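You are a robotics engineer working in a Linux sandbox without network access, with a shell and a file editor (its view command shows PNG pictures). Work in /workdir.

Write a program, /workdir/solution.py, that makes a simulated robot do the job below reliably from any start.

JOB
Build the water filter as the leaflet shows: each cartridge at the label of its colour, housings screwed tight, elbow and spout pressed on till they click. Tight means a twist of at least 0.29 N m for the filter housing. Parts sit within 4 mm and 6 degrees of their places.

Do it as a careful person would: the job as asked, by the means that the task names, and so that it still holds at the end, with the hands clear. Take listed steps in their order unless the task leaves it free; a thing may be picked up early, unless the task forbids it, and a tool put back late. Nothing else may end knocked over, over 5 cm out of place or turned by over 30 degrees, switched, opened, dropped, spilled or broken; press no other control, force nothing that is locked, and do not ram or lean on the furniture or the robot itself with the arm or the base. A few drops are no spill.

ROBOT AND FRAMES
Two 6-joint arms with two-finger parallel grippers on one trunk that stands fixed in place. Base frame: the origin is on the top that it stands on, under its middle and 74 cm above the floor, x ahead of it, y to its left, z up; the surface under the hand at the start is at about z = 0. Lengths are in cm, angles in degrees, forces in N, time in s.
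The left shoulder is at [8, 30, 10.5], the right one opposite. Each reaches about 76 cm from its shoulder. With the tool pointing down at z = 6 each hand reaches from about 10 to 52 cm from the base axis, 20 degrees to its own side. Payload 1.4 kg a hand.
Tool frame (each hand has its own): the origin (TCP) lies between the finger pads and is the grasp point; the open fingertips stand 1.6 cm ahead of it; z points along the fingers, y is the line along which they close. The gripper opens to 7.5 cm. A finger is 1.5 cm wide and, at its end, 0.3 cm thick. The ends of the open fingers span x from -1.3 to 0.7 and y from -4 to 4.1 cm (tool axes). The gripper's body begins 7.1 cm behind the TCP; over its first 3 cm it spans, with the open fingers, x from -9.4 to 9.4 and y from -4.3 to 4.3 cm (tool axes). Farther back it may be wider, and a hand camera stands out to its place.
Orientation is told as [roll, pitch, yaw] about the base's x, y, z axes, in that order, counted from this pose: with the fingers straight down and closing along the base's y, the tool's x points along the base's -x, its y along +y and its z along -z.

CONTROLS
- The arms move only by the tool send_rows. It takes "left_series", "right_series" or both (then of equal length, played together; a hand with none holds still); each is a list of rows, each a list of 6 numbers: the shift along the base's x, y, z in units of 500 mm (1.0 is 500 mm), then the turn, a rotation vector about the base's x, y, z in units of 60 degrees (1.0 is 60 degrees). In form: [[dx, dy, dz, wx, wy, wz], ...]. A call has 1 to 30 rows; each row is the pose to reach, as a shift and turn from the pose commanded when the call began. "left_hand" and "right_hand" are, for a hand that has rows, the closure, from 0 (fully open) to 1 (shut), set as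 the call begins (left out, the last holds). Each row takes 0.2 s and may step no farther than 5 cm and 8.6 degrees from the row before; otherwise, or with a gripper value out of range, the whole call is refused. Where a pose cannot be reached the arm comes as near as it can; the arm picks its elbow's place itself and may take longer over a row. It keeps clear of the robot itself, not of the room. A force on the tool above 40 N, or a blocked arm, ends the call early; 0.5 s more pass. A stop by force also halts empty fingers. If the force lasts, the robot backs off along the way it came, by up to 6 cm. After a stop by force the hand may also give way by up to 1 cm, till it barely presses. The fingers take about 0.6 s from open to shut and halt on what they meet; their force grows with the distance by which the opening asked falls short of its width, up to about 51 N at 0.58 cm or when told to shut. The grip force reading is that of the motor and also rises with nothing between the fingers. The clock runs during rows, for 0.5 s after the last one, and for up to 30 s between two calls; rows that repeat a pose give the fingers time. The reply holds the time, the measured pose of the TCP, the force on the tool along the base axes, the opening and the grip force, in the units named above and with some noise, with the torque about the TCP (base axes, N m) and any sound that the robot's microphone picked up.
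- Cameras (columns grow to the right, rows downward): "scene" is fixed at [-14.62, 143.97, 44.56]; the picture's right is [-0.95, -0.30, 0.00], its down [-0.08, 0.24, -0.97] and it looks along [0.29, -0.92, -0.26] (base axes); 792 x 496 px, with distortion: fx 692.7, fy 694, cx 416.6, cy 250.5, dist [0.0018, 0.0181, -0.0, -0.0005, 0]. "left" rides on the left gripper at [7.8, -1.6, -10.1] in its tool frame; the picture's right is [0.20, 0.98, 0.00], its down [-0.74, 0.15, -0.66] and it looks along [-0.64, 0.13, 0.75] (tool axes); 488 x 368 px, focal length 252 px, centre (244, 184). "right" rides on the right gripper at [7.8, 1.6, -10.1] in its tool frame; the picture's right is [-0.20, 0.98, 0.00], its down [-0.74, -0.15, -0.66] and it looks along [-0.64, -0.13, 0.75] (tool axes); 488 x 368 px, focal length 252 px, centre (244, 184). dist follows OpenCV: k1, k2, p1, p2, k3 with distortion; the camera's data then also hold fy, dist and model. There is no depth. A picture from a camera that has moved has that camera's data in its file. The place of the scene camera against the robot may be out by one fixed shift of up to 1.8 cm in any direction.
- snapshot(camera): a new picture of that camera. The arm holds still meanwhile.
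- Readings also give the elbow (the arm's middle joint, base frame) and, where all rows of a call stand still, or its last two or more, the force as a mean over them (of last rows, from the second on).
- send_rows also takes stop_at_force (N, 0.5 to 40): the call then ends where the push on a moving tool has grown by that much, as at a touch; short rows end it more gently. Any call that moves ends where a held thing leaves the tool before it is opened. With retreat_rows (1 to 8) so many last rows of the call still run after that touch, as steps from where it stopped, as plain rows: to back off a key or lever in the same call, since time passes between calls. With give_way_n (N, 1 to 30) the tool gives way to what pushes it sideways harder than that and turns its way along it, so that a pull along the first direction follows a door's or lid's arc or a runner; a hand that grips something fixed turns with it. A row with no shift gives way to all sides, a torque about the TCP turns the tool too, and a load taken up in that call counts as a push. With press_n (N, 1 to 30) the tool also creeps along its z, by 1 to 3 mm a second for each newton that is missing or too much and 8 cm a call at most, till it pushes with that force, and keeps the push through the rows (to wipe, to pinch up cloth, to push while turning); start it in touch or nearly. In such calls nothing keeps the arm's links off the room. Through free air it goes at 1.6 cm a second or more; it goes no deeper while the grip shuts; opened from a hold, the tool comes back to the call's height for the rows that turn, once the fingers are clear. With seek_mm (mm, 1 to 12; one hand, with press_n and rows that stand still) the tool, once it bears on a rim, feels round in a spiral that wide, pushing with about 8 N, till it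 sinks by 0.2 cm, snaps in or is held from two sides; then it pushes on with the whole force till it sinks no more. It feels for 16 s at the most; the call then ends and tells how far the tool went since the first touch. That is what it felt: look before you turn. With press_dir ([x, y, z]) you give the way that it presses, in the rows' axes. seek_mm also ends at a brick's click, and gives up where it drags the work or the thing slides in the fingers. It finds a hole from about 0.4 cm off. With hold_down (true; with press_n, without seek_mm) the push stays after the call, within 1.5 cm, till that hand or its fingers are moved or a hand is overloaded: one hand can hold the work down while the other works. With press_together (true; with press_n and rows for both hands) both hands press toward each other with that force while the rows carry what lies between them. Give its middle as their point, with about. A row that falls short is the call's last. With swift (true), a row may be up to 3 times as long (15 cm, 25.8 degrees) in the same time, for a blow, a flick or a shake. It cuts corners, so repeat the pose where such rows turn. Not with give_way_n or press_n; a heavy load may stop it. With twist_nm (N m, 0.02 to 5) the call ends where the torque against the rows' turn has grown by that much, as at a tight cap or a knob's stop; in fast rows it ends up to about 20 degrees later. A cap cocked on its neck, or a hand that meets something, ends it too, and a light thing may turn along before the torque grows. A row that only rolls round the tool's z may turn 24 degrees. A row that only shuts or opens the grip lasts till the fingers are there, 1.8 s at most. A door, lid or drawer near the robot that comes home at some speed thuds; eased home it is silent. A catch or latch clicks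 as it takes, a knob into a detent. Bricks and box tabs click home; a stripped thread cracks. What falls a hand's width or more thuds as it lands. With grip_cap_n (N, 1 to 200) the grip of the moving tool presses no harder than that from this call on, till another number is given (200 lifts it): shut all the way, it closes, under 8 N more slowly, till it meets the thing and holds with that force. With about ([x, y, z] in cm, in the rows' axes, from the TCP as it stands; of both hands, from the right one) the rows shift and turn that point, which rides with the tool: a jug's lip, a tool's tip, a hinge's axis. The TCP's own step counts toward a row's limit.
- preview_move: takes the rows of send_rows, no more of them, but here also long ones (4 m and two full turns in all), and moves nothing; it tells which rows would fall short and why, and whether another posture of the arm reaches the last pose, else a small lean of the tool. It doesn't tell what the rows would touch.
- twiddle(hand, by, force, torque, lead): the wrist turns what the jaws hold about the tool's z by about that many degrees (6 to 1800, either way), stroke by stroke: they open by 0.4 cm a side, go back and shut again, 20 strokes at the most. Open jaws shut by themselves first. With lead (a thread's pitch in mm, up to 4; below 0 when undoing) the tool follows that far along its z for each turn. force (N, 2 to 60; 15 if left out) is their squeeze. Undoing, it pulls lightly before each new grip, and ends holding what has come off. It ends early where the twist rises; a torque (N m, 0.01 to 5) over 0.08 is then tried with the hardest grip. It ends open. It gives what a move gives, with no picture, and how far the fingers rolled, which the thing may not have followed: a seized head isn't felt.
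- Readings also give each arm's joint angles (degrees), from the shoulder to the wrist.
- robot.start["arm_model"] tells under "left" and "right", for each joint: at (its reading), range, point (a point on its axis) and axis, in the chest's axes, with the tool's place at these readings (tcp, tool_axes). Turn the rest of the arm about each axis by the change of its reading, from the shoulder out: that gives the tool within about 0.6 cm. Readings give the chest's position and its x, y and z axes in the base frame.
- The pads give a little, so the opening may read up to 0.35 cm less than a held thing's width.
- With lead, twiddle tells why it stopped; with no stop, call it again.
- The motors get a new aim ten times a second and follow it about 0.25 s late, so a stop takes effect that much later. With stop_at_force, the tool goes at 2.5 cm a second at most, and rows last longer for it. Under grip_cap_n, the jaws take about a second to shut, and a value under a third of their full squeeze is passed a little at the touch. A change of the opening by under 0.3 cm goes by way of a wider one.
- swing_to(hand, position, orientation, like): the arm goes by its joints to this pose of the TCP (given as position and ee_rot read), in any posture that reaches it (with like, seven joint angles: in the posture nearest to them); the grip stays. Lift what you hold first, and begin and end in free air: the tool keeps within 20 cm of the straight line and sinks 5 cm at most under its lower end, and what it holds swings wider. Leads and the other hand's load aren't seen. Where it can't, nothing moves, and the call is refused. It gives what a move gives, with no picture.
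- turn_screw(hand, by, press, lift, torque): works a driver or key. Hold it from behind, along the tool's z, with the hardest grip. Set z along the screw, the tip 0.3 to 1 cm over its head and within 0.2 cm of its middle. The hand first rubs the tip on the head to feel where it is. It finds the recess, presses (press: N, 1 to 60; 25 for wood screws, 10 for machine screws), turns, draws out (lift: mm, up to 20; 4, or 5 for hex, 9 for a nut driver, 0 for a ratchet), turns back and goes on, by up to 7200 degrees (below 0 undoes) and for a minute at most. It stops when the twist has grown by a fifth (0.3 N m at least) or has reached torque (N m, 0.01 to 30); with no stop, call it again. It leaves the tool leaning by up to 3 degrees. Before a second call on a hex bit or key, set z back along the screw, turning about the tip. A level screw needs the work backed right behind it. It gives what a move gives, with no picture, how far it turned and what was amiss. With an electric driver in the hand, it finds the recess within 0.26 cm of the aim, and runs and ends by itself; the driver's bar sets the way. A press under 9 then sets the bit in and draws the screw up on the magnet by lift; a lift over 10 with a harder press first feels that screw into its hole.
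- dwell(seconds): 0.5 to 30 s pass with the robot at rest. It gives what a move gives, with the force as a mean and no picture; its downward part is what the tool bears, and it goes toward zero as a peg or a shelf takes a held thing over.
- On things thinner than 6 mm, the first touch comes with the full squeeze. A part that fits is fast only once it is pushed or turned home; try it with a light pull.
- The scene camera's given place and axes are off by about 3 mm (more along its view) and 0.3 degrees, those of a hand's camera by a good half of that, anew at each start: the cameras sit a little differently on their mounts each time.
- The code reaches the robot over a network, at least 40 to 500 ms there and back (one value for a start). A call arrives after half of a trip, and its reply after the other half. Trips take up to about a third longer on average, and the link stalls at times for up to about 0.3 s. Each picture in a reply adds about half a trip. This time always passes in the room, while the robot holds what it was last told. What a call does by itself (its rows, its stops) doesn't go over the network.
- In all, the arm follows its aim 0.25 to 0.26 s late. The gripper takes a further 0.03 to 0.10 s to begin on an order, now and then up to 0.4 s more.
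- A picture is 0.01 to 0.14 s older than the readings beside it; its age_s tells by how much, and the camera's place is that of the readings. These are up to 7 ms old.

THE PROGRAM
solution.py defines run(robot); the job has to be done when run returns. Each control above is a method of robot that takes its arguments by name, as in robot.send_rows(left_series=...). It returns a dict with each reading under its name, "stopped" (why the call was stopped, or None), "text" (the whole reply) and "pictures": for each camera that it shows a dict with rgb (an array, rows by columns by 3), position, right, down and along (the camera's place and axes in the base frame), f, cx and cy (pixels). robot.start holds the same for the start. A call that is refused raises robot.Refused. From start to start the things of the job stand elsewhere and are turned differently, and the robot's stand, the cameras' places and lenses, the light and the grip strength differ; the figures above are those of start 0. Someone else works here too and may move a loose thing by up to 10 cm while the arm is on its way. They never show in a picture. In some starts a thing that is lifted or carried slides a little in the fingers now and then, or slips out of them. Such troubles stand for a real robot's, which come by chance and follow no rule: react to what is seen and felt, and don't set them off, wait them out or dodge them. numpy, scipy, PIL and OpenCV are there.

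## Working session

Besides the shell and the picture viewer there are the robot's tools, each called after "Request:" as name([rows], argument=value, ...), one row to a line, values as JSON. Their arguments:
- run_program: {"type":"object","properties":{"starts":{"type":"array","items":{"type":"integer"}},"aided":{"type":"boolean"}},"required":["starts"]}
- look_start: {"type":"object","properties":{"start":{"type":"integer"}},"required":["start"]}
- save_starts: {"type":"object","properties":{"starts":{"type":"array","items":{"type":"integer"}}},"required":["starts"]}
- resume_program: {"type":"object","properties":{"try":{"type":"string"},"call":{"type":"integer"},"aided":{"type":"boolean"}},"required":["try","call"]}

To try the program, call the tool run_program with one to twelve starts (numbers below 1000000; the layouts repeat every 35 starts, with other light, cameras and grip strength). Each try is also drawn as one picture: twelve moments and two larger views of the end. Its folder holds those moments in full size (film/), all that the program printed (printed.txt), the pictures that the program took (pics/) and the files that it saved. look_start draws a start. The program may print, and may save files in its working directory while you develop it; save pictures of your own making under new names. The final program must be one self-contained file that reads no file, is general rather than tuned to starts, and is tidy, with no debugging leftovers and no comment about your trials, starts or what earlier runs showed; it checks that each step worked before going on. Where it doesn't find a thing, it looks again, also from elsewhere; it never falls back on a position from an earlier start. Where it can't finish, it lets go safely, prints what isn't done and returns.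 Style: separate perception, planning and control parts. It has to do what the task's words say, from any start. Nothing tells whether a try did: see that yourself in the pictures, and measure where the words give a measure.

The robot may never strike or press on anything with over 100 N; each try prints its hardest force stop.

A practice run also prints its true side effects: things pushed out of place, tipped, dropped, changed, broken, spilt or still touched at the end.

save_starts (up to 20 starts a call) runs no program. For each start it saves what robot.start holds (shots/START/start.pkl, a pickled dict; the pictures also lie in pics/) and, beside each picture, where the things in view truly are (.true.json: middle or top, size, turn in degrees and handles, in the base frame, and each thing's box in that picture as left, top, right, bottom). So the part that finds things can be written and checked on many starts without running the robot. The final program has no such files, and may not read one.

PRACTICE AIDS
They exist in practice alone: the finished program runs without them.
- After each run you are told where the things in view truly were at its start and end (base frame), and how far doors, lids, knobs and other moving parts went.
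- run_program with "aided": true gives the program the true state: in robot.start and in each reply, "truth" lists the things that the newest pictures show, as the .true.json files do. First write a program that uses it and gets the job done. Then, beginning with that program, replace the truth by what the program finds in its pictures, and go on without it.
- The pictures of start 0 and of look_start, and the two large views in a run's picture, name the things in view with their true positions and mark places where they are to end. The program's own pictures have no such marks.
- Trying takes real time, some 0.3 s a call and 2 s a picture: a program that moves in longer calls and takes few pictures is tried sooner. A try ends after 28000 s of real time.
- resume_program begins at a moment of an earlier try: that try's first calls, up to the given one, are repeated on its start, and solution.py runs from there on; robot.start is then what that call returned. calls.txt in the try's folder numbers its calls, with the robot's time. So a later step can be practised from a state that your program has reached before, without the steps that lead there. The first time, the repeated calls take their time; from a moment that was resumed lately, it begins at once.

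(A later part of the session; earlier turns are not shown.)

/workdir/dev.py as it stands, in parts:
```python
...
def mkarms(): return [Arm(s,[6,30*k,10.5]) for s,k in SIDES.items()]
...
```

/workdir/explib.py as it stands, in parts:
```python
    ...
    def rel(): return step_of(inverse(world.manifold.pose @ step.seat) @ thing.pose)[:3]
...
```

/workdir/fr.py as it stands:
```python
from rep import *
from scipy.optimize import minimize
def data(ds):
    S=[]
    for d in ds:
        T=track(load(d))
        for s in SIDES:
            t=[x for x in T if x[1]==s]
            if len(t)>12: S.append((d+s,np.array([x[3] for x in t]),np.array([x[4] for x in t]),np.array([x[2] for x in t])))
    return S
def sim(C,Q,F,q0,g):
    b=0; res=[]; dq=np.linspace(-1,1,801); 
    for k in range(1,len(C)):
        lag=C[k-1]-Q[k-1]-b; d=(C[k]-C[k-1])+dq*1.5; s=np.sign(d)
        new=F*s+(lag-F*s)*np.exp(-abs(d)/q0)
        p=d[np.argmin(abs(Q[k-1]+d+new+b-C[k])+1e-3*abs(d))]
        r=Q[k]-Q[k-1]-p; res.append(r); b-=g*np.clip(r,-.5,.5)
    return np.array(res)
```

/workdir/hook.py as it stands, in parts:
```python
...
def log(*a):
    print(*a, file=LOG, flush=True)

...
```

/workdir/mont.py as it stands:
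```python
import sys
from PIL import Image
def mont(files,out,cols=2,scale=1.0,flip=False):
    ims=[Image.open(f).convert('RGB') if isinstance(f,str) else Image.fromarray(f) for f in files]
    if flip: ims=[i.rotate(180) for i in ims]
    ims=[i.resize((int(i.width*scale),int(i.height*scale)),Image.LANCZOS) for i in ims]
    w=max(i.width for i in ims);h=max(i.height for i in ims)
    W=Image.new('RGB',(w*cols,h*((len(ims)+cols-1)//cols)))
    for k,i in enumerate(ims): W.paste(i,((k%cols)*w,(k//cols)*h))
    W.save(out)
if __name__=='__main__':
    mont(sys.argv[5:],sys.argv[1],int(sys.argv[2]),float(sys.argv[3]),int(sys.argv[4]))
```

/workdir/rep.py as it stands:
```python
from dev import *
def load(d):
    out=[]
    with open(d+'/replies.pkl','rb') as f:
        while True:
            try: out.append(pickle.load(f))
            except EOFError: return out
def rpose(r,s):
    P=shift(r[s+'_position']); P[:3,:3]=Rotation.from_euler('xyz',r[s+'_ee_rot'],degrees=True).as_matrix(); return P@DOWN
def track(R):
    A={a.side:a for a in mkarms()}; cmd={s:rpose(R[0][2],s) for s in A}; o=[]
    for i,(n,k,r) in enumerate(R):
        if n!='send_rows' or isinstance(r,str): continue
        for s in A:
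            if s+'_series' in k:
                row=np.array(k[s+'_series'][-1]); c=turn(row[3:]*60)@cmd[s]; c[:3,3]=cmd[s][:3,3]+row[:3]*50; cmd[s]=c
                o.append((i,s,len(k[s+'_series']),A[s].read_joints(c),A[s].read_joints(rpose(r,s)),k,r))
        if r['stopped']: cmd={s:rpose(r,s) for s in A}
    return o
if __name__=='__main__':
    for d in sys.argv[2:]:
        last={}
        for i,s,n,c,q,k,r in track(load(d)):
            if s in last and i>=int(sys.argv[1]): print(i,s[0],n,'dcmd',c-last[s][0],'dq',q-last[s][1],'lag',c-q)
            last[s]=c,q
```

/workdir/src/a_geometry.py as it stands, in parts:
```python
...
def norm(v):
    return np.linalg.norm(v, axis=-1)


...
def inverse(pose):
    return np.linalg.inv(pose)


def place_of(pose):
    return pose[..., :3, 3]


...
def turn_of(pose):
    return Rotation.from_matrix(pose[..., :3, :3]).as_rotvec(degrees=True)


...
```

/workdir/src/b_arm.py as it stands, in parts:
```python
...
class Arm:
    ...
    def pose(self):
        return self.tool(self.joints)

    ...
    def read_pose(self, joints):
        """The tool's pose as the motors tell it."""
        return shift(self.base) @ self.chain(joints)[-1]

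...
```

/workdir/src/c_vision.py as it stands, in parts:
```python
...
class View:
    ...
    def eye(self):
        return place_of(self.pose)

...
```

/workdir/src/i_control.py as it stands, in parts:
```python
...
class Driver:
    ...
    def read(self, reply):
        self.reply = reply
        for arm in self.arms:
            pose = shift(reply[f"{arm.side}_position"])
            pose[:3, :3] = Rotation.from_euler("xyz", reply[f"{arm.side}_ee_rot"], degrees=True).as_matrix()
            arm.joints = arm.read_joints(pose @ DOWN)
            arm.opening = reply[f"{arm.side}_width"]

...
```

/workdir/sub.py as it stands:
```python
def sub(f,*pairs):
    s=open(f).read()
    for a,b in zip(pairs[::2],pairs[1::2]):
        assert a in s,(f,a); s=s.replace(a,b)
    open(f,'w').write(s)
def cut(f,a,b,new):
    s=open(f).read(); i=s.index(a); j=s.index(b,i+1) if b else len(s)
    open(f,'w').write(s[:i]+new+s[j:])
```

Request:
run_program(starts=[8,19,12], aided=true)

```text
start 8: the program ran to its end; ended at 324 s after 213 calls; force stops 0; side effects: none; picture: runs/009_start8/film.png
truly, at the start (base frame, cm): filter manifold middle [33.5, 16.0, 4.1], turned -90.0 degrees; housing seal middle [25.5, 39.5, 1.7], turned -90.0 degrees; cartridge washer middle [45.0, 23.5, 1.6], turned -90.0 degrees; cream filter cartridge middle [41.0, 48.3, 4.7], turned -46.0 degrees; centring cap middle [22.7, 11.5, 1.6], turned -44.0 degrees; housing seal middle [35.0, 39.5, 1.7], turned -90.0 degrees; cartridge washer middle [45.0, 16.0, 1.6], turned -90.0 degrees; black filter cartridge middle [55.8, 41.1, 4.0], turned 74.0 degrees; centring cap middle [6.9, -9.8, 0.9], turned 121.0 degrees; housing seal middle [44.5, 39.5, 1.7], turned -90.0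 degrees; cartridge washer middle [45.0, 8.5, 1.6], turned -90.0 degrees; orange filter cartridge middle [28.3, 63.5, 4.0], turned 87.0 degrees; centring cap middle [50.1, -20.7, 1.6], turned 170.0 degrees; filter housing middle [21.1, -7.3, 6.4], turned 107.0 degrees; filter housing middle [33.9, -20.0, 6.4], turned 70.0 degrees; filter housing middle [49.8, -12.9, 6.4], turned -124.0 degrees
truly, at the end (base frame, cm): filter manifold middle [33.5, 16.0, 4.1], turned -90.0 degrees; housing seal middle [33.5, 24.4, 4.2], turned -115.0 degrees; cartridge washer middle [45.0, 23.5, 1.6], turned -90.0 degrees; cream filter cartridge middle [41.0, 48.3, 4.7], turned -46.0 degrees; centring cap middle [22.7, 11.5, 1.6], turned -44.0 degrees; housing seal middle [33.6, 16.0, 4.2], turned -109.0 degrees; cartridge washer middle [33.5, 16.0, 5.9], turned -107.0 degrees; black filter cartridge middle [55.8, 41.1, 4.0], turned 74.0 degrees; centring cap middle [33.4, 16.0, 7.7], turned -148.0 degrees; housing seal middle [33.5, 7.6, 5.1], turned -140.0 degrees; cartridge washer middle [45.0, 8.5, 1.6], turned -90.0 degrees; orange filter cartridge middle [28.3, 63.5, 4.0], turned 87.0 degrees; centring cap middle [50.1, -20.7, 1.6], turned 170.0 degrees; filter housing middle [33.5, 16.0, 10.9], turned 154.0 degrees; filter housing middle [33.9, -20.0, 6.4], turned 70.0 degrees; filter housing middle [49.8, -12.9, 6.4], turned -124.0 degrees
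a move was refused: row 1 steps farther than a row can; nothing moved

start 19: the program ran to its end; ended at 261 s after 182 calls; force stops 0; side effects: none; picture: runs/009_start19/film.png
truly, at the start (base frame, cm): filter manifold middle [33.5, 11.0, 4.1], turned -90.0 degrees; housing seal middle [25.5, 34.5, 1.7], turned -90.0 degrees; cartridge washer middle [45.0, 18.5, 1.6], turned -90.0 degrees; cream filter cartridge middle [37.3, 41.7, 4.7], turned 70.0 degrees; centring cap middle [10.5, -3.0, 0.9], turned -38.0 degrees; housing seal middle [35.0, 34.5, 1.7], turned -90.0 degrees; cartridge washer middle [45.0, 11.0, 1.6], turned -90.0 degrees; black filter cartridge middle [47.2, 42.7, 4.7], turned -173.0 degrees; centring cap middle [22.4, 2.8, 1.6], turned 144.0 degrees; housing seal middle [44.5, 34.5, 1.7], turned -90.0 degrees; cartridge washer middle [45.0, 3.5, 1.6], turned -90.0 degrees; orange filter cartridge middle [30.9, 49.3, 4.7], turned -172.0 degrees; centring cap middle [42.4, -27.2, 1.6], turned 165.0 degrees; filter housing middle [20.5, -20.2, 6.4], turned 20.0 degrees; filter housing middle [32.5, -25.4, 6.4], turned -145.0 degrees; filter housing middle [47.2, -19.1, 6.4], turned 167.0 degrees
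truly, at the end (base frame, cm): filter manifold middle [33.5, 11.0, 4.1], turned -90.0 degrees; housing seal middle [33.6, 19.4, 4.2], turned -124.0 degrees; cartridge washer middle [45.0, 18.5, 1.6], turned -90.0 degrees; cream filter cartridge middle [37.3, 41.7, 4.7], turned 70.0 degrees; centring cap middle [10.5, -3.0, 0.9], turned -38.0 degrees; housing seal middle [33.6, 11.0, 4.2], turned -162.0 degrees; cartridge washer middle [45.0, 11.0, 1.6], turned -90.0 degrees; black filter cartridge middle [47.2, 42.7, 4.7], turned -173.0 degrees; housing seal middle [33.5, 2.5, 4.2], turned -20.0 degrees; cartridge washer middle [45.0, 3.5, 1.6], turned -90.0 degrees; orange filter cartridge middle [33.5, 2.6, 9.7], turned 108.0 degrees; centring cap middle [42.4, -27.2, 1.6], turned 165.0 degrees; filter housing middle [20.5, -20.2, 6.4], turned 20.0 degrees; filter housing middle [32.5, -25.4, 6.4], turned -145.0 degrees; filter housing middle [33.5, 2.6, 10.9], turned -149.0 degrees; inlet elbow middle [50.5, 26.1, 2.4], turned -95.0 degrees
a move was refused: row 1 steps farther than a row can; nothing moved

start 12: the program ran to its end; ended at 343 s after 228 calls; force stops 0; side effects: none; picture: runs/009_start12/film.png
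truly, at the start (base frame, cm): filter manifold middle [33.5, -14.0, 4.1], turned -90.0 degrees; housing seal middle [25.5, 9.5, 1.7], turned -90.0 degrees; cartridge washer middle [45.0, -6.5, 1.6], turned -90.0 degrees; cream filter cartridge middle [40.9, 26.3, 4.7], turned 86.0 degrees; centring cap middle [24.3, -30.3, 1.6], turned 176.0 degrees; housing seal middle [35.0, 9.5, 1.7], turned -90.0 degrees; cartridge washer middle [45.0, -14.0, 1.6], turned -90.0 degrees; black filter cartridge middle [50.8, 20.4, 4.7], turned -18.0 degrees; centring cap middle [18.2, -12.0, 1.3], turned -82.0 degrees; housing seal middle [44.5, 9.5, 1.7], turned -90.0 degrees; cartridge washer middle [45.0, -21.5, 1.6], turned -90.0 degrees; orange filter cartridge middle [32.8, 24.8, 4.7], turned 56.0 degrees; centring cap middle [10.4, -45.5, 0.9], turned -12.0 degrees; filter housing middle [25.7, -53.5, 6.4], turned 20.0 degrees; filter housing middle [30.3, -43.5, 6.4], turned 175.0 degrees; filter housing middle [48.1, -49.0, 6.4], turned 43.0 degrees
truly, at the end (base frame, cm): filter manifold middle [33.5, -14.0, 4.1], turned -90.0 degrees; housing seal middle [33.5, -5.6, 4.2], turned 12.0 degrees; cartridge washer middle [45.0, -6.5, 1.6], turned -90.0 degrees; cream filter cartridge middle [40.9, 26.3, 4.7], turned 86.0 degrees; centring cap middle [24.3, -30.3, 1.6], turned 176.0 degrees; housing seal middle [33.5, -14.0, 4.2], turned -91.0 degrees; cartridge washer middle [45.0, -14.0, 1.6], turned -90.0 degrees; black filter cartridge middle [33.5, -14.0, 10.2], turned -65.0 degrees; centring cap middle [18.2, -12.0, 1.3], turned -82.0 degrees; housing seal middle [33.7, -22.4, 5.3], turned -103.0 degrees; orange filter cartridge middle [32.8, 24.8, 4.7],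 turned 56.0 degrees; centring cap middle [10.4, -45.5, 0.9], turned -12.0 degrees; filter housing middle [25.7, -53.5, 6.4], turned 20.0 degrees; filter housing middle [33.5, -14.0, 10.8], turned 94.0 degrees; filter housing middle [48.1, -49.0, 6.4], turned 43.0 degrees; inlet elbow middle [47.6, -1.1, 2.4], turned 14.0 degrees
Traceback (most recent call last):
  File "solution.py", line 1699, in run
    m, th = min(((B.planner.transfer(t, st), t) for t in B.world.loose(st.kind)), key=lambda x: x[0].cost)
            ~~~^^^^^^^^^^^^^^^^^^^^^^^^^^^^^^^^^^^^^^^^^^^^^^^^^^^^^^^^^^^^^^^^^^^^^^^^^^^^^^^^^^^^^^^^^^^
ValueError: min() iterable argument is empty
```

```bash
cd /workdir && cat > lg <<'E'
#!/bin/bash
# lg run from to : compact log
sed -n "/$2/,/${3:-NOEND}/p" runs/$1/log.txt | grep -v ' snap ' | sed "s/send //; s/'//g; s/  */ /g; s/\(hand: 0\...\)[0-9]*/\1/; s/, /,/g" | cut -c1-${W:-200}
E
chmod +x lg; ./lg 009_start12 '===== washer' 'SAVE stroke' | sed 's/ T \[[^]]*\]//; s/ at \[[^]]*\]//' | grep -v '^#.* n[0-9]* \['
```

```text
===== washer
move right 0.0 0.5744000070344055
#112 t185 r n17 {right_hand: 0.41} [45.08,-21.5,7.19] F [8.2,1.9,1.3] w 4.39 0.0 
 fit washer sup 0.97 n 36 moved [-0.05 0.02 0.02] turn 0.1 tilt 0.1 err [ 0.31 -0.07 0.06] ttilt 0 tyaw -90.0 [1.4,1.9]
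 fit washer sup 0.97 n 40 moved [-0.08 0.13 0.01] turn 0.1 tilt 0.2 err [0.27 0.06 0.05] ttilt 0 tyaw -90.0 [1.4,1.9]
 fit washer sup 0.97 n 42 moved [-0.09 0.1 0.04] turn 0.2 tilt 0.2 err [0.23 0.07 0.08] ttilt 0 tyaw -90.0 [1.4,1.9]
#119 t193 r n3 {grip_cap_n: 15,right_hand: 1.0} [45.07,-21.32,2.71] F [0.9,0.0,0.6] w 2.65 13.2 
 fit washer sup 0.91 n 22 moved [0.11 0.14 0. ] turn 0.6 tilt 0.9 err [0.26 0.02 0.04] ttilt 4 tyaw -94.0 [3.7,4.4]
=== SAVE picked call 121 cpu 7
 fit washer sup 0.89 n 22 moved [ 0. -0.02 -0. ] turn 0.4 tilt 0.6 err [ 0.31 -0.03 0.06] ttilt 4 tyaw -84.0 [9.4,10.0]
 fit manifold sup 0.79 n 346 moved [-0.02 0.04 0.03] turn 0.1 tilt 0.1 err [0.32 0.01 0.15] ttilt 0 tyaw -90.0 [0.7,7.5]
 rel [ 0.04 -0.01 3.86]
 fit washer sup 0.88 n 22 moved [ 0.01 0.01 -0.01] turn 0.4 tilt 0.7 err [0.25 0.04 0.03] ttilt 3 tyaw -84.0 [8.5,9.1]
 fit manifold sup 0.79 n 339 moved [-0.02 0.02 0.01] turn 0.1 tilt 0.1 err [ 0.33 -0.01 0.13] ttilt 0 tyaw -90.0 [0.7,7.5]
 rel [-0.05 0.03 2.96]
 fit washer sup 0.94 n 23 moved [-0.01 -0. -0.02] turn 1.6 tilt 1.6 err [ 0.32 -0.01 -0.02] ttilt 3 tyaw -84.0 [7.9,8.5]
 fit manifold sup 0.80 n 353 moved [ 0.01 -0.04 0. ] turn 0.2 tilt 0.1 err [ 0.36 -0.06 0.13] ttilt 0 tyaw -90.0 [0.7,7.5]
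 rel [-0.04 -0.04 2.31]
#128 t204 r n4 {stop_at_force: 15} [33.59,-14.2,8.58] F [2.3,2.0,0.6] w 2.63 11.8 
 down h 1.73 rel [-0.04 0.02 1.67]
#129 t205 r n2 {stop_at_force: 15} [33.59,-14.24,8.15] F [3.0,1.9,0.9] w 2.63 11.2 
 down h 1.23 rel [0.01 0.03 1.24]
#130 t206 r n2 {stop_at_force: 15} [33.6,-14.2,7.71] F [1.3,1.1,1.4] w 2.63 11.3 
 down h 0.73 rel [-0.03 0.04 0.81]
#131 t207 r n2 {stop_at_force: 15} [33.58,-14.24,7.41] F [-1.1,0.1,1.7] w 2.63 11.7 
 down h 0.40 rel [0.01 0.02 0.51]
 fit washer sup 0.83 n 20 moved [0.02 0.01 0.01] turn 1.4 tilt 1.6 err [ 0.4 -0.05 -0.01] ttilt 2 tyaw -84.0 [6.1,6.7]
 rel [0. 0.04 0.52]
=== SAVE down washer call 132 cpu 8
#133 t209 r n3 {right_hand: 0.41} [33.55,-14.24,7.39] F [-0.1,0.1,1.0] w 4.42 0.0 
 fit washer sup 0.88 n 33 moved [ 0. -0.09 -0.22] turn 1.0 tilt 2.5 err [ 0.36 -0.14 0.26] ttilt 0 tyaw -84.0 [5.7,6.2]
 placed rel [0.09 0.01 0.28]
=== SAVE placed call 135 cpu 8
===== black cartridge
move left 29.999999999999993 2.9896526815138857
#137 t218 l n14 {left_hand: 0.27} [48.43,21.91,11.12] F [3.7,0.4,2.5] w 5.34 0.1 
 fit black cartridge sup 0.85 n 129 moved [ 0.26 -0.12 0.09] turn 0.1 tilt 0.5 err [ 0.68 -0.22 0. ] ttilt 0 tyaw -18.0 [0.7,8.7]
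 fit black cartridge sup 0.79 n 140 moved [-0.07 -0.04 -0.1 ] turn 0.5 tilt 0.2 err [ 0.4 -0.14 -0.2 ] ttilt 0 tyaw -18.0 [0.7,8.7]
 fit black cartridge sup 0.77 n 140 moved [-0. 0.03 -0.05] turn 0.4 tilt 0.2 err [ 0.47 -0.07 -0.17] ttilt 0 tyaw -18.0 [0.7,8.7]
#147 t229 l n3 {grip_cap_n: 30,left_hand: 1.0} [51.04,20.58,6.64] F [0.6,1.2,-0.3] w 3.69 28.9 
 fit black cartridge sup 0.80 n 105 moved [-0.02 0.06 0.04] turn 1.1 tilt 1.6 err [ 0.44 -0.11 -0.11] ttilt 1 tyaw -18.0 [2.7,10.8]
=== SAVE picked call 149 cpu 8
 fit black cartridge sup 0.77 n 99 moved [-0.01 0. 0. ] turn 0.1 tilt 1.2 err [ 0.57 -0.1 -0.17] ttilt 1 tyaw -65.0 [8.9,17.0]
 fit manifold sup 0.81 n 113 moved [ 0.01 -0.06 -0.16] turn 0.4 tilt 0.2 err [ 0.38 -0.07 -0.03] ttilt 0 tyaw -90.0 [0.7,7.5]
 rel [-0.12 -0.28 2.79]
 fit black cartridge sup 0.77 n 100 moved [-0. -0.01 0. ] turn 0.1 tilt 0.5 err [ 0.53 -0.03 -0.09] ttilt 1 tyaw -65.0 [8.9,17.0]
 fit manifold sup 0.80 n 102 moved [-0.01 -0.01 -0.09] turn 0.4 tilt 0.2 err [ 0.37 -0.02 0.03] ttilt 0 tyaw -90.0 [0.7,7.5]
 rel [0.05 0.05 2.81]
 fit black cartridge sup 0.77 n 100 moved [-0. 0.02 0.01] turn 0.2 tilt 0.3 err [ 0.46 -0.1 -0.12] ttilt 0 tyaw -65.0 [7.7,15.7]
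 fit manifold sup 0.83 n 113 moved [-0.08 -0.02 -0.06] turn 0.4 tilt 0.3 err [ 0.3 -0.03 0.06] ttilt 0 tyaw -90.0 [0.7,7.5]
 rel [-0.02 -0.07 1.56]
#164 t251 l n3 {stop_at_force: 15} [33.99,-13.21,13.88] F [3.2,-3.6,1.5] w 3.69 28.5 
 down h 1.28 rel [0.03 0.04 1.33]
#165 t252 l n4 {stop_at_force: 15} [34.0,-13.23,13.22] F [3.1,-5.6,1.8] w 3.69 28.7 
 down h 0.78 rel [0.04 0.07 0.67]
#166 t254 l n3 {stop_at_force: 15} [34.03,-13.2,12.8] F [2.9,-6.0,0.8] w 3.69 28.3 
 down h 0.28 rel [0.01 0.1 0.25]
#167 t255 l n2 {stop_at_force: 15} [33.9,-13.31,12.63] F [5.8,-8.6,2.6] w 3.69 29.0 
 down h 0.00 rel [ 0.13 -0.02 0.08]
 fit black cartridge sup 0.78 n 101 moved [ 0.01 -0.01 -0. ] turn 0.0 tilt 0.3 err [ 0.41 -0.13 -0.08] ttilt 1 tyaw -65.0 [6.1,14.2]
 rel [ 0.13 -0.01 0.08]
=== SAVE down black cartridge call 168 cpu 9
#169 t257 l n3 {left_hand: 0.27} [33.99,-13.25,12.56] F [-0.3,-1.0,0.3] w 5.39 0.1 
 fit black cartridge sup 0.85 n 135 moved [-0.1 -0.11 -0.1 ] turn 0.4 tilt 0.5 err [ 0.33 -0.15 -0.25] ttilt 0 tyaw -65.0 [6.2,14.2]
 placed rel [ 0.16 -0.02 -0.1 ]
=== SAVE placed call 171 cpu 9
===== cap
move left 0.0 inf
===== housing
move right 34.999999999999986 1.9656503188727865
#173 t266 r n8 {right_hand: 0.03} [27.7,-41.79,14.59] F [1.2,-1.1,2.3] w 7.22 0.2 
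 fit housing sup 0.79 n 109 moved [ 0.06 -0.11 0.08] turn 0.5 tilt 0.5 err [ 0.5 -0.16 0.04] ttilt 0 tyaw 175.0 [0.7,12.2]
 fit housing sup 0.76 n 127 moved [0.03 0.03 0.03] turn 0.1 tilt 0.3 err [ 0.49 -0.08 0. ] ttilt 0 tyaw 175.0 [0.7,12.2]
 fit housing sup 0.78 n 124 moved [0.02 0.02 0. ] turn 0.1 tilt 0.2 err [ 0.48 -0.08 -0.03] ttilt 0 tyaw 175.0 [0.7,12.2]
#182 t276 r n3 {grip_cap_n: 200,right_hand: 1.0} [30.69,-43.35,10.22] F [-0.4,-1.0,1.0] w 5.52 51.1 
 fit housing sup 0.81 n 102 moved [0.03 0.04 0.02] turn 0.4 tilt 0.9 err [ 0.46 -0.05 0.03] ttilt 1 tyaw 175.0 [2.9,14.4]
=== SAVE picked call 184 cpu 9
 fit housing sup 0.70 n 86 moved [-0.01 -0.04 0.14] turn 1.1 tilt 0.3 err [0.45 0.05 0.08] ttilt 1 tyaw -133.0 [16.3,27.9]
 fit manifold sup 0.00 n 0 moved [0. 0. 0.] turn 0.0 tilt 0.1 err [ 0.37 -0.01 0.11] ttilt 0 tyaw -90.0 [0.7,7.5]
 rel [ 0.27 -0.28 12.21]
 fit housing sup 0.73 n 90 moved [0.01 0.02 0.01] turn 0.1 tilt 0.2 err [0.48 0.1 0.13] ttilt 1 tyaw -133.0 [15.4,27.0]
 fit manifold sup 0.00 n 0 moved [0. 0. 0.] turn 0.0 tilt 0.1 err [ 0.37 -0.01 0.11] ttilt 0 tyaw -90.0 [0.7,7.5]
 rel [ 0.02 0.06 11.36]
 fit housing sup 0.72 n 88 moved [ 0.01 -0.01 -0.01] turn 0.1 tilt 0.4 err [0.52 0.07 0.14] ttilt 2 tyaw -132.0 [14.7,26.3]
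 fit manifold sup 0.99 n 6 moved [0.11 0.12 0.04] turn 0.1 tilt 0.1 err [0.48 0.1 0.15] ttilt 0 tyaw -90.0 [0.7,7.5]
 rel [ 0.06 -0.05 10.67]
#197 t294 r n3 {stop_at_force: 15} [33.69,-14.1,23.86] F [2.1,1.0,2.0] w 5.52 50.7 
 down h 10.20 rel [-0.03 -0.08 10.2 ]
#198 t295 r n3 {stop_at_force: 15} [33.75,-14.12,23.36] F [2.1,1.1,0.8] w 5.52 51.0 
 down h 9.70 rel [-0.02 -0.01 9.69]
#199 t297 r n3 {stop_at_force: 15} [33.76,-14.09,22.87] F [1.4,1.5,1.1] w 5.52 50.5 
 down h 9.20 rel [-0. 0.03 9.19]
#200 t298 r n3 {stop_at_force: 15} [33.67,-14.11,22.39] F [1.5,1.8,1.5] w 5.52 51.1 
 down h 8.70 rel [-0.06 -0.09 8.71]
#201 t300 r n5 {stop_at_force: 15} [33.72,-14.1,20.37] F [3.0,0.8,1.0] w 5.52 50.5 
 down h 6.70 rel [ 0.01 -0.01 6.67]
#202 t302 r n5 {stop_at_force: 15} [33.72,-14.1,18.49] F [2.6,0.4,0.5] w 5.52 51.2 
 down h 4.70 rel [-0. 0.02 4.77]
#203 t303 r n5 {stop_at_force: 15} [33.7,-14.12,16.5] F [2.6,1.0,1.2] w 5.52 50.7 
 down h 2.70 rel [ 0.05 -0.01 2.77]
#204 t305 r n3 {stop_at_force: 15} [33.73,-14.08,16.07] F [3.7,2.9,1.2] w 5.52 50.9 
 down h 2.20 rel [-0.01 0.03 2.34]
#205 t306 r n3 {stop_at_force: 15} [33.78,-14.04,15.72] F [2.2,1.8,1.0] w 5.52 50.4 
 down h 1.70 rel [-0.05 0.1 1.99]
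#206 t307 r n3 {stop_at_force: 15} [33.72,-14.02,15.13] F [2.5,0.6,2.0] w 5.52 51.0 
 down h 1.20 rel [-0.05 0.02 1.39]
#207 t308 r n3 {stop_at_force: 15} [33.69,-14.07,14.69] F [1.2,0.6,3.8] w 5.52 51.4 
 down h 0.70 rel [ 0.03 -0.02 0.95]
#208 t310 r n3 {stop_at_force: 15} [33.73,-14.12,14.65] F [1.4,1.9,4.4] w 5.52 51.2 
 down h 0.20 rel [0.01 0.11 0.92]
 fit housing sup 0.78 n 97 moved [ 0.1 0.13 -0.01] turn 1.0 tilt 1.3 err [ 0.42 0.02 -0.02] ttilt 0 tyaw -132.0 [5.1,16.6]
 rel [-0.12 0.22 0.91]
=== SAVE down housing call 209 cpu 10
#210 t312 r n3 {right_hand: 0.03} [33.88,-14.0,14.73] F [0.9,0.9,2.6] w 7.22 0.0 
 fit housing sup 0.63 n 78 moved [-0.05 -0.04 -0.51] turn 2.9 tilt 1.3 err [ 0.81 0.22 -0.45] ttilt 0 tyaw -132.0 [5.1,16.6]
 placed rel [-0.25 0.38 0.48]
=== SAVE placed call 212 cpu 10
strokes right 560.0 390.0 14.999999999999996
#213 t317 r n15 {right_hand: 0.03} [33.62,-15.94,18.45] F [-2.5,-0.8,-2.9] w 7.22 0.0 right hand out of reach,approached as far as the arm can: row 14 (row 14: joint 4 at its end (
=== SAVE stroke call 218 cpu 10
```

```bash
cd /workdir && for s in 12 8 19; do W=420 ./lg 009_start$s 'strokes' 'Trace' | sed 's/{twist[^}]*}//' | grep -v truth; done
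```

```text
strokes right 560.0 390.0 14.999999999999996
#213 t317 r n15 {right_hand: 0.03} [33.62,-15.94,18.45] F [-2.5,-0.8,-2.9] T [0.0,-0.03,-0.06] w 7.22 0.0 right hand out of reach,approached as far as the arm can: row 14 (row 14: joint 4 at its end (1 is at the shoulder); short by 0.2 cm and 4.0 degrees)
#214 t319 r n6 [33.22,-14.83,14.34] F [0.1,-0.5,0.3] T [-0.06,0.04,0.0] w 7.22 0.0 
#215 t321 r n4 [33.22,-14.75,14.2] F [-2.9,-1.3,-1.9] T [-0.02,-0.03,-0.05] w 7.22 0.0 
#216 t322 r n5 [33.25,-14.72,14.2] F [-1.1,-0.8,-0.8] T [0.0,-0.03,-0.03] w 7.22 0.1 
#217 t324 r n4 [33.29,-14.76,14.23] F [-4.3,-0.5,-1.5] T [0.0,-0.06,-0.04] w 7.22 0.1 
#218 t326 r n5 [33.24,-14.73,14.25] F [-0.3,0.7,-0.1] T [-0.01,0.03,-0.04] w 7.22 0.1 
=== SAVE stroke call 218 cpu 10
#219 t327 r n3 {grip_cap_n: 200,right_hand: 1.0} [33.5,-14.64,14.24] F [-0.6,-0.2,-0.2] T [0.06,-0.21,-0.05] w 5.45 50.2 
#220 t329 r n7  [33.37,-14.48,14.2] F [0.6,-1.1,1.6] T [0.34,-0.23,0.06] w 5.45 50.8 
 z 14.46 angle 161.7
#221 t332 r n7  [33.34,-14.32,14.11] F [-0.6,-0.6,7.5] T [0.07,-0.54,0.09] w 5.45 50.9 
 z 14.36 angle 132.5
#222 t334 r n8  [33.41,-14.2,14.11] F [-3.3,-1.9,5.5] T [-0.16,-0.32,0.09] w 5.45 50.6 
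 z 14.36 angle 97.6
#223 t338 r n8  [33.48,-13.95,14.08] F [-3.6,-2.6,5.2] T [0.09,-0.34,0.07] w 5.45 50.6 
 z 14.34 angle 61.8
#224 t339 r n7  [33.57,-13.99,14.16] F [3.4,2.2,3.1] T [0.08,-0.48,-0.08] w 5.45 50.5 stopped in row 2 (right hand): the torque grew by the amount asked; the commanded pose is now the measured one
 z 14.42 angle 61.2
#225 t340 r n3 {right_hand: 0.11} [33.53,-13.98,14.15] F [0.7,-0.1,0.5] T [0.0,0.04,0.01] w 6.65 0.0 
 fit housing sup 0.61 n 108 moved [ 0.36 -0.12 -0.61] turn 2.2 tilt 2.3 at [ 34.35 -14.27 9.83] err [ 0.85 -0.27 -0.97] ttilt 0 tyaw 94.0 [5.1,16.5]
#228 t342 r n5 {right_hand: 0.03} [32.6,-13.62,17.67] F [-2.6,-2.4,-3.1] T [-0.01,-0.06,0.07] w 7.24 0.2 
=== SAVE screwed call 228 cpu 10
===== elbow
move left 29.999999999999993 inf
===== spout
Traceback (most recent call last):
strokes left 500.0 350.0 14.999999999999996
#212 t324 l n13 {left_hand: 0.03} [32.01,14.87,21.2] F [-0.5,0.2,1.0] T [-0.04,0.02,-0.05] w 7.21 0.0 left hand out of reach,approached as far as the arm can: row 10 (row 10: joint 4 at its end (1 is at the shoulder); short by 0.2 cm and 3.0 degrees)
#213 REFUSED send_rows row 1 steps farther than a row can; nothing moved
SETBACK a move was refused: row 1 steps farther than a row can; nothing moved
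strokes left 470.0 340.0 14.999999999999996
#180 t259 r n12 [15.54,-29.98,23.82] F [0.3,-1.6,2.7] T [0.07,-0.07,0.09] w 7.32 0.1 
#181 t261 l n13 {left_hand: 0.03} [25.62,21.61,27.18] F [0.5,1.1,-3.7] T [-0.03,-0.05,-0.02] w 7.31 0.2 left hand out of reach,approached as far as the arm can: row 7 (row 7: joint 4 at its end (1 is at the shoulder); short by 3.4 cm and 4.0 degrees)
#182 REFUSED send_rows row 1 steps farther than a row can; nothing moved
SETBACK a move was refused: row 1 steps farther than a row can; nothing moved
```

```bash
cd /workdir
for s in 8 19 12; do grep -A6 'SAVE down seal' -B2 runs/009_start$s/log.txt | grep -E 'rel|fit' | sed 's/  */ /g; s/moved.*tilt \(.*\) at/tilt \1 at/' | cut -c1-150; grep -B4 'SAVE down seal' runs/009_start$s/log.txt | grep -c xx; done;  grep -A1 ===== runs/009_start8/log.txt | grep -v '^--' | paste - - ; python - <<'E'
import re
from PIL import Image
import numpy as np
from mont import mont
ims=[]
for s in (8,12):
    L=open(f'runs/009_start{s}/log.txt').read()
    n=int(re.findall(r'SAVE down seal call (\d+)',L)[2])
    for k in (n,n+3): ims.append(np.array(Image.open(f'runs/009_start{s}/ov/{k:04d}.jpg').crop((250,200,750,680))))
mont(ims,'v/a.png',4,.9)
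E
```

```text
 fit seal sup 0.40 n 38 tilt 0.8 at [33.94 25.29 6.07] err [ 0.34 0.89 -0.03] ttilt 2 tyaw -115.0 [5.7, 6.5]
 rel [0.01 0.01 2.07]
 fit seal sup 0.70 n 68 tilt 7.3 at [33.38 24.52 5.04] err [-0.12 0.12 0.84] ttilt 0 tyaw -115.0 [3.9, 4.4]
 placed rel [ 0.16 -0.3 0.96]
 fit seal sup 0.39 n 37 tilt 1.9 at [34.18 16.95 5.99] err [ 0.78 0.95 -0.21] ttilt 1 tyaw -109.0 [5.9, 6.5]
 rel [ 0.01 -0.06 1.97]
 fit seal sup 0.91 n 87 tilt 9.0 at [33.64 16.4 5.26] err [0.14 0.4 0.26] ttilt 15 tyaw -111.0 [4.0, 6.0]
 placed rel [-0.06 -0.1 1.21]
 fit seal sup 0.34 n 32 tilt 0.2 at [34.37 8.2 6.26] err [ 0.67 0.7 -0.14] ttilt 2 tyaw -141.0 [6.0, 6.7]
 rel [0.07 0.16 2.22]
 fit seal sup 0.00 n 0 tilt 0.0 at [33.85 7.67 6.27] err [0.25 0.07 1.17] ttilt 15 tyaw -140.0 [3.9, 6.2]
 placed rel [0.16 0.09 2.21]
0
 fit seal sup 0.42 n 40 tilt 1.8 at [33.54 20.04 6.18] err [ 0.14 0.64 -0.12] ttilt 1 tyaw -123.0 [6.0, 6.6]
 rel [-0.04 -0.03 2.16]
 fit seal sup 0.67 n 64 tilt 8.1 at [32.97 19.46 5.46] err [-0.53 0.06 1.26] ttilt 0 tyaw -124.0 [3.9, 4.4]
 placed rel [-0.05 -0.27 1.41]
 fit seal sup 0.42 n 37 tilt 1.5 at [33.88 11.82 6.28] err [ 0.38 0.82 -0.02] ttilt 2 tyaw -162.0 [5.9, 6.6]
 rel [-0.02 0.02 2.09]
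 fit seal sup 0.29 n 28 tilt 4.9 at [32.29 12.3 6.33] err [-1.31 1.3 2.13] ttilt 0 tyaw -162.0 [3.9, 4.4]
 placed rel [-1.3 -0.96 2.2 ]
 fit seal sup 0.28 n 27 tilt 0.9 at [33.32 2.67 6.2 ] err [-0.18 -0.03 0.1 ] ttilt 3 tyaw -20.0 [5.6, 6.5]
 rel [-0.01 -0.01 2.07]
 fit seal sup 0.68 n 66 tilt 11.8 at [33.12 2.24 5.69] err [-0.38 -0.26 1.49] ttilt 0 tyaw -20.0 [3.9, 4.4]
 placed rel [ 0.35 -0.25 1.59]
0
 fit seal sup 0.39 n 37 tilt 0.7 at [34.38 -5.56 6.38] err [ 0.78 -0.06 -0.02] ttilt 1 tyaw 12.0 [6.1, 6.7]
 rel [-0.01 0.11 2.28]
 fit seal sup 0.00 n 0 tilt 0.3 at [33.83 -5.56 6.31] err [0.33 0.04 2.11] ttilt 0 tyaw 12.0 [3.9, 4.4]
 placed rel [-0.05 0.1 2.23]
 fit seal sup 0.37 n 34 tilt 3.4 at [ 33.25 -12.94 6.42] err [-0.25 1.06 0.02] ttilt 0 tyaw -91.0 [6.1, 6.7]
 rel [-0.05 0.04 2.19]
 fit seal sup 0.54 n 52 tilt 7.2 at [ 33.42 -14.3 5.23] err [-0.08 -0.3 1.03] ttilt 0 tyaw -91.0 [3.9, 4.4]
 placed rel [ 0.38 -0.31 1.02]
 fit seal sup 0.47 n 42 tilt 3.1 at [ 33.4 -21.51 6.41] err [-0.4 0.89 0.21] ttilt 2 tyaw -104.0 [5.8, 6.5]
 rel [0.04 0.06 2.08]
 fit seal sup 0.29 n 28 tilt 2.9 at [ 33.65 -22.54 6.66] err [-0.05 -0.14 1.36] ttilt 24 tyaw -103.0 [3.6, 7.0]
 placed rel [ 0.08 -0.21 2.41]
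0
===== seal	move left 0.0 0.6000780539995347
===== seal	move left 0.0 0.6589594897186466
===== seal	move left 9.999999999999975 1.2799264126723116
===== washer	move left 9.999999999999975 1.2564183778862126
===== black cartridge	move left 0.0 inf
===== cap	move left 9.999999999999975 1.5968230219592074
===== housing	move left 24.99999999999999 1.9057095803724227
```

View /workdir/v/a.png

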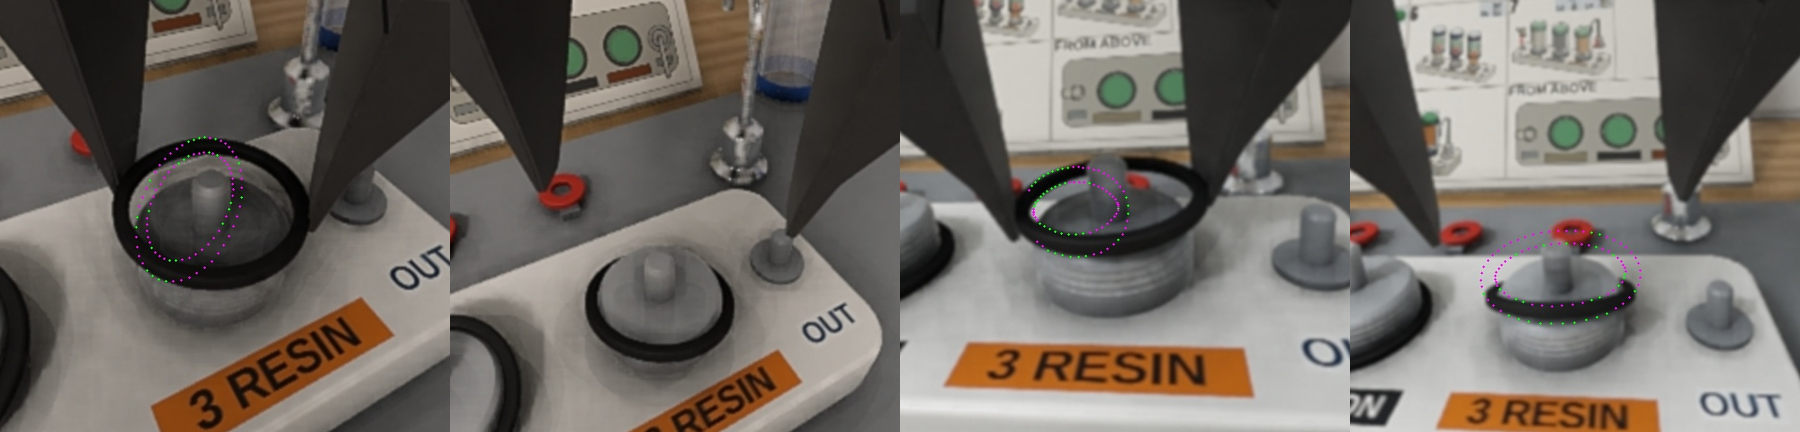

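```bash
cd /workdir && ./lg 009_start8 'SAVE survey' 'SAVE placed' | sed 's/ T \[[^]]*\]//; s/ at \[[^]]*\]//' | tail -28 | cut -c1-140;  ./lg 009_start19 'SAVE survey' '===== washer' | grep '^#' | sed 's/^\(#[0-9]*\).*\[[^]]*,\([^],]*\)\] F.* w /\1 z\2 w/' | awk '{printf "%s;", $0}'
```

```text
 fit seal sup 0.89 n 56 moved [-0.03 -0.01 0.04] turn 1.9 tilt 2.2 err [ 0.23 0.25 -0.03] ttilt 2 tyaw -115.0 [8.0,8.7]
 fit manifold sup 0.83 n 336 moved [ 0.02 -0.07 -0.13] turn 0.6 tilt 0.7 err [ 0.19 0.23 -0.08] ttilt 0 tyaw -90.0 [0.7,7.5]
 rel [ 0.16 -0.12 4.26]
#50 t102 l n4 [33.66,24.18,7.73] F [2.0,-0.2,1.4] w 5.62 9.8 
#51 t103 l n2 [33.67,24.14,7.74] F [1.5,0.4,-1.1] w 5.67 8.9 
#52 t104 l n2 [33.78,24.03,7.85] F [0.1,1.2,-0.5] w 5.67 8.1 
#53 t106 l n2 [33.62,24.05,7.95] F [0.4,0.5,0.7] w 5.67 8.4 
 fit seal sup 0.34 n 32 moved [ 0.02 0.03 -0.01] turn 2.2 tilt 1.7 err [ 0.17 0.27 -0.01] ttilt 2 tyaw -115.0 [6.6,7.4]
 fit manifold sup 0.85 n 344 moved [-0.02 -0.06 -0.04] turn 0.2 tilt 0.4 err [ 0.16 0.22 -0. ] ttilt 0 tyaw -90.0 [0.7,7.5]
 rel [-0.03 -0.03 2.93]
#55 t107 l n3 [33.78,24.15,7.5] F [0.6,-0.7,1.7] w 5.67 8.3 
#56 t109 l n2 [33.73,24.04,7.43] F [-0.3,0.1,1.6] w 5.67 8.5 
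#57 t110 l n2 [33.4,24.11,7.21] F [-2.2,0.7,-1.0] w 5.67 8.1 
#58 t111 l n2 [33.88,24.04,7.48] F [-2.9,0.4,-0.3] w 5.67 8.5 
#59 t112 l n2 [33.71,24.02,7.27] F [1.6,0.1,0.7] w 5.67 8.3 
 fit seal sup 0.32 n 30 moved [0.01 0.02 0.01] turn 1.7 tilt 1.5 err [0.15 0.26 0.03] ttilt 2 tyaw -115.0 [5.9,6.7]
 fit manifold sup 0.85 n 350 moved [-0.01 -0.04 -0.02] turn 0.1 tilt 0.3 err [0.17 0.24 0.02] ttilt 0 tyaw -90.0 [0.7,7.5]
 rel [0.01 0.06 2.25]
#61 t114 l n2 {stop_at_force: 15} [33.66,24.02,7.09] F [2.4,-0.7,1.0] w 5.67 8.5 
 down h 2.12 rel [0.01 0.01 2.07]
 fit seal sup 0.40 n 38 moved [ 0.24 0.65 -0.07] turn 0.5 tilt 0.8 err [ 0.34 0.89 -0.03] ttilt 2 tyaw -115.0 [5.7,6.5]
 rel [0.01 0.01 2.07]
=== SAVE down seal call 62 cpu 5
#63 t116 l n3 {left_hand: 0.01} [33.65,24.0,7.08] F [0.7,1.0,0.2] w 7.34 0.0 
#64 t118 l n5 [33.42,23.69,12.16] F [-0.1,1.3,-1.4] w 7.34 0.1 
 fit seal sup 0.70 n 68 moved [-0.3 -0.14 -1.1 ] turn 7.5 tilt 7.3 err [-0.12 0.12 0.84] ttilt 0 tyaw -115.0 [3.9,4.4]
 placed rel [ 0.16 -0.3 0.96]
=== SAVE placed call 65 cpu 5
#34 z23.43 w0.25 0.1 ;#35 z7.4 w7.45 0.0 ;#37 z3.55 w7.45 0.1 ;#39 z2.63 w7.45 0.0 ;#41 z2.41 w2.96 2.9 ;#42 z4.84 w2.75 6.3 ;#44 z8.89 w2.75 6.4 ;#46 z7.82 w5.56 7.5 ;#47 z7.83 w5.67 8.8 ;#48 z7.8 w5.67 8.7 ;#49 z7.8 w5.67 8.7 ;#51 z7.3 w5.67 8.5 ;#53 z7.07 w5.67 8.1 ;#55 z7.06 w7.38 0.1 ;#56 z12.0 w7.38 0.0 ;#58 z6.84 w7.38 0.1 ;#60 z3.48 w7.38 0.0 ;#62 z2.48 w7.38 0.0 ;#64 z2.27 w2.75 6.3 ;#65 z4.66 w2.75 6.2 ;#67 z8.87 w2.75 6.4 ;#69 z7.5 w5.5 20.3 ;#70 z7.52 w5.68 6.4 ;#71 z7.57 w5.68 6.0 ;#73 z7.25 w5.68 5.9 ;#74 z7.19 w5.68 7.0 ;#76 z6.87 w5.68 6.1 ;#78 z6.87 w7.34 0.1 ;#79 z11.07 w7.34 0.1 ;#81 z7.76 w7.34 0.1 ;#83 z3.9 w7.34 0.0 ;#85 z2.36 w7.34 0.1 ;#86 z2.52 w7.34 0.0 ;#87 z2.54 w7.34 0.1 ;#89 z2.43 w2.84 5.0 ;#90 z4.72 w2.84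 4.7 ;#92 z16.88 w2.84 5.3 ;#93 z9.14 w2.84 5.3 ;#95 z8.01 w5.62 20.7 ;#96 z7.82 w5.72 8.1 ;#98 z7.54 w5.72 7.8 ;#99 z7.41 w5.72 8.4 ;#100 z7.14 w5.72 8.0 ;#101 z7.39 w5.72 7.9 ;#103 z7.01 w5.72 8.1 ;#105 z7.0 w7.46 0.1 ;#106 z12.12 w7.46 0.1 ;
```

```bash
cd /workdir; python rep.py 50 runs/009_start8 | head -11; python - <<'E'
from fr import *
P=[(.18,.15),(.4,.1),(.42,.1),(.28,.15),(.28,.15),(.25,.15)]
a=mkarms()[0]
for n,C,Q,N in data([f'runs/009_start{s}' for s in (8,19,12)]+['runs/007_start19']):
    if len(C)<60: continue
    R=np.array([sim(C[:,j],Q[:,j],*P[j],.1) for j in range(6)]).T
    E=a.read_pose(Q[1:])@np.eye(4); F=a.read_pose(Q[1:]-R); e=np.hstack([place_of(E-F),turn_of(E@inverse(F))])
    d=norm(place_of(a.read_pose(C[1:])-a.read_pose(C[:-1])))
    for lo,hi in((0,.001),(.001,.15),(.15,.4),(.4,1),(1,6),(6,99)):
        m=(d>=lo)&(d<hi)
        if m.sum()>3: print(n[5:],lo,hi,m.sum(),(1.48*np.median(np.abs(e[m]),0)).round(3)*10)
E
```

```text
50 l 4 dcmd [-1.2   1.18  1.65 -2.23  2.14 -1.05] dq [-0.78  1.84  1.59 -2.06  2.43 -0.78] lag [-0.15  0.04  0.31 -0.35  0.18  0.01]
51 l 2 dcmd [-0.05 -0.87  0.01 -0.02 -0.32  0.3 ] dq [-0.06 -0.07  0.04 -0.09 -0.1   0.24] lag [-0.14 -0.77  0.27 -0.29 -0.05  0.06]
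52 l 2 dcmd [-0.03 -0.13 -0.11 -0.   -0.03 -0.19] dq [-0.16 -0.32  0.04 -0.32  0.05 -0.26] lag [-0.01 -0.59  0.12  0.02 -0.13  0.14]
53 l 2 dcmd [ 0.06 -0.02 -0.25  0.57 -0.1   0.26] dq [-0.04 -0.2   0.04  0.36 -0.02  0.16] lag [ 0.09 -0.41 -0.16  0.24 -0.21  0.24]
55 l 3 dcmd [-0.05  0.8   1.51 -1.88 -0.05 -0.11] dq [ 0.31  0.09  0.87 -1.37 -0.07  0.01] lag [-0.27  0.3   0.47 -0.28 -0.2   0.12]
56 l 2 dcmd [-0.12  0.14  0.06 -0.01  0.07 -0.09] dq [-0.23 -0.03  0.19 -0.17  0.   -0.03] lag [-0.16  0.47  0.34 -0.12 -0.13  0.07]
57 l 2 dcmd [-0.02  0.08  0.01  0.32  0.06 -0.02] dq [-0.03  0.21  0.39  0.3   0.03  0.07] lag [-0.15  0.34 -0.05 -0.1  -0.11 -0.02]
58 l 2 dcmd [-0.01 -0.13 -0.85 -0.26 -0.02 -0.09] dq [ 0.09  0.17 -0.96 -0.02 -0.04 -0.01] lag [-0.25  0.04  0.06 -0.34 -0.08 -0.11]
59 l 2 dcmd [-0.04 -0.55  0.93 -0.11  0.07 -0.06] dq [-0.09 -0.17  0.7  -0.44 -0.   -0.09] lag [-0.2  -0.34  0.28 -0.01 -0.01 -0.07]
61 l 2 dcmd [ 0.02  0.09  0.39 -0.44 -0.04 -0.03] dq [-0.01  0.07  0.35 -0.32 -0.01 -0.01] lag [-0.16 -0.32  0.32 -0.13 -0.04 -0.08]
63 l 3 dcmd [0. 0. 0. 0. 0. 0.] dq [-0.09 -0.    0.02 -0.02  0.1  -0.09] lag [-0.07 -0.32  0.3  -0.12 -0.15  0.01]
009_start8left 0 0.001 13 [0.59 0.3  0.3  1.47 0.41 0.87]
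009_start8left 0.001 0.15 20 [0.89 0.89 1.12 1.25 2.31 0.93]
009_start8left 0.15 0.4 19 [0.67 0.32 1.11 1.38 1.76 0.82]
009_start8left 0.4 1 22 [0.89 0.53 1.02 1.3  2.45 1.26]
009_start8left 1 6 35 [1.03 0.84 1.48 2.07 2.2  1.36]
009_start8left 6 99 22 [1.16 1.22 2.64 3.82 5.5  1.44]
009_start19left 0 0.001 9 [0.74 0.44 0.44 0.   0.   0.74]
009_start19left 0.001 0.15 9 [0.8  0.43 1.08 2.78 1.74 1.54]
009_start19left 0.15 0.4 11 [0.53 0.4  0.55 1.27 1.63 1.33]
009_start19left 0.4 1 14 [0.31 0.46 1.3  1.34 2.27 1.7 ]
009_start19left 1 6 18 [0.62 0.75 1.38 1.51 1.96 1.23]
009_start19left 6 99 20 [1.02 0.81 1.18 3.68 4.95 1.75]
009_start12right 0 0.001 12 [0.44 0.59 0.3  1.37 1.34 1.57]
009_start12right 0.001 0.15 12 [0.91 0.86 0.57 3.33 4.22 0.99]
009_start12right 0.15 0.4 21 [1.09 0.92 1.29 2.35 2.08 1.45]
009_start12right 0.4 1 25 [0.7  0.5  1.63 1.62 2.06 1.07]
009_start12right 1 6 31 [0.75 0.57 1.71 1.82 3.22 1.71]
009_start12right 6 99 20 [1.27 1.27 2.77 4.44 6.39 2.47]
007_start19left 0 0.001 9 [0.   0.   0.15 0.   0.   0.  ]
007_start19left 0.001 0.15 12 [0.51 0.36 0.41 0.98 1.78 1.27]
007_start19left 0.15 0.4 53 [0.71 0.57 0.59 1.13 1.39 1.27]
007_start19left 0.4 1 41 [0.56 0.47 0.85 1.77 1.98 1.8 ]
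007_start19left 1 6 60 [0.52 0.51 0.7  0.95 1.43 1.64]
007_start19left 6 99 13 [0.81 0.69 0.65 1.07 1.7  2.22]
```

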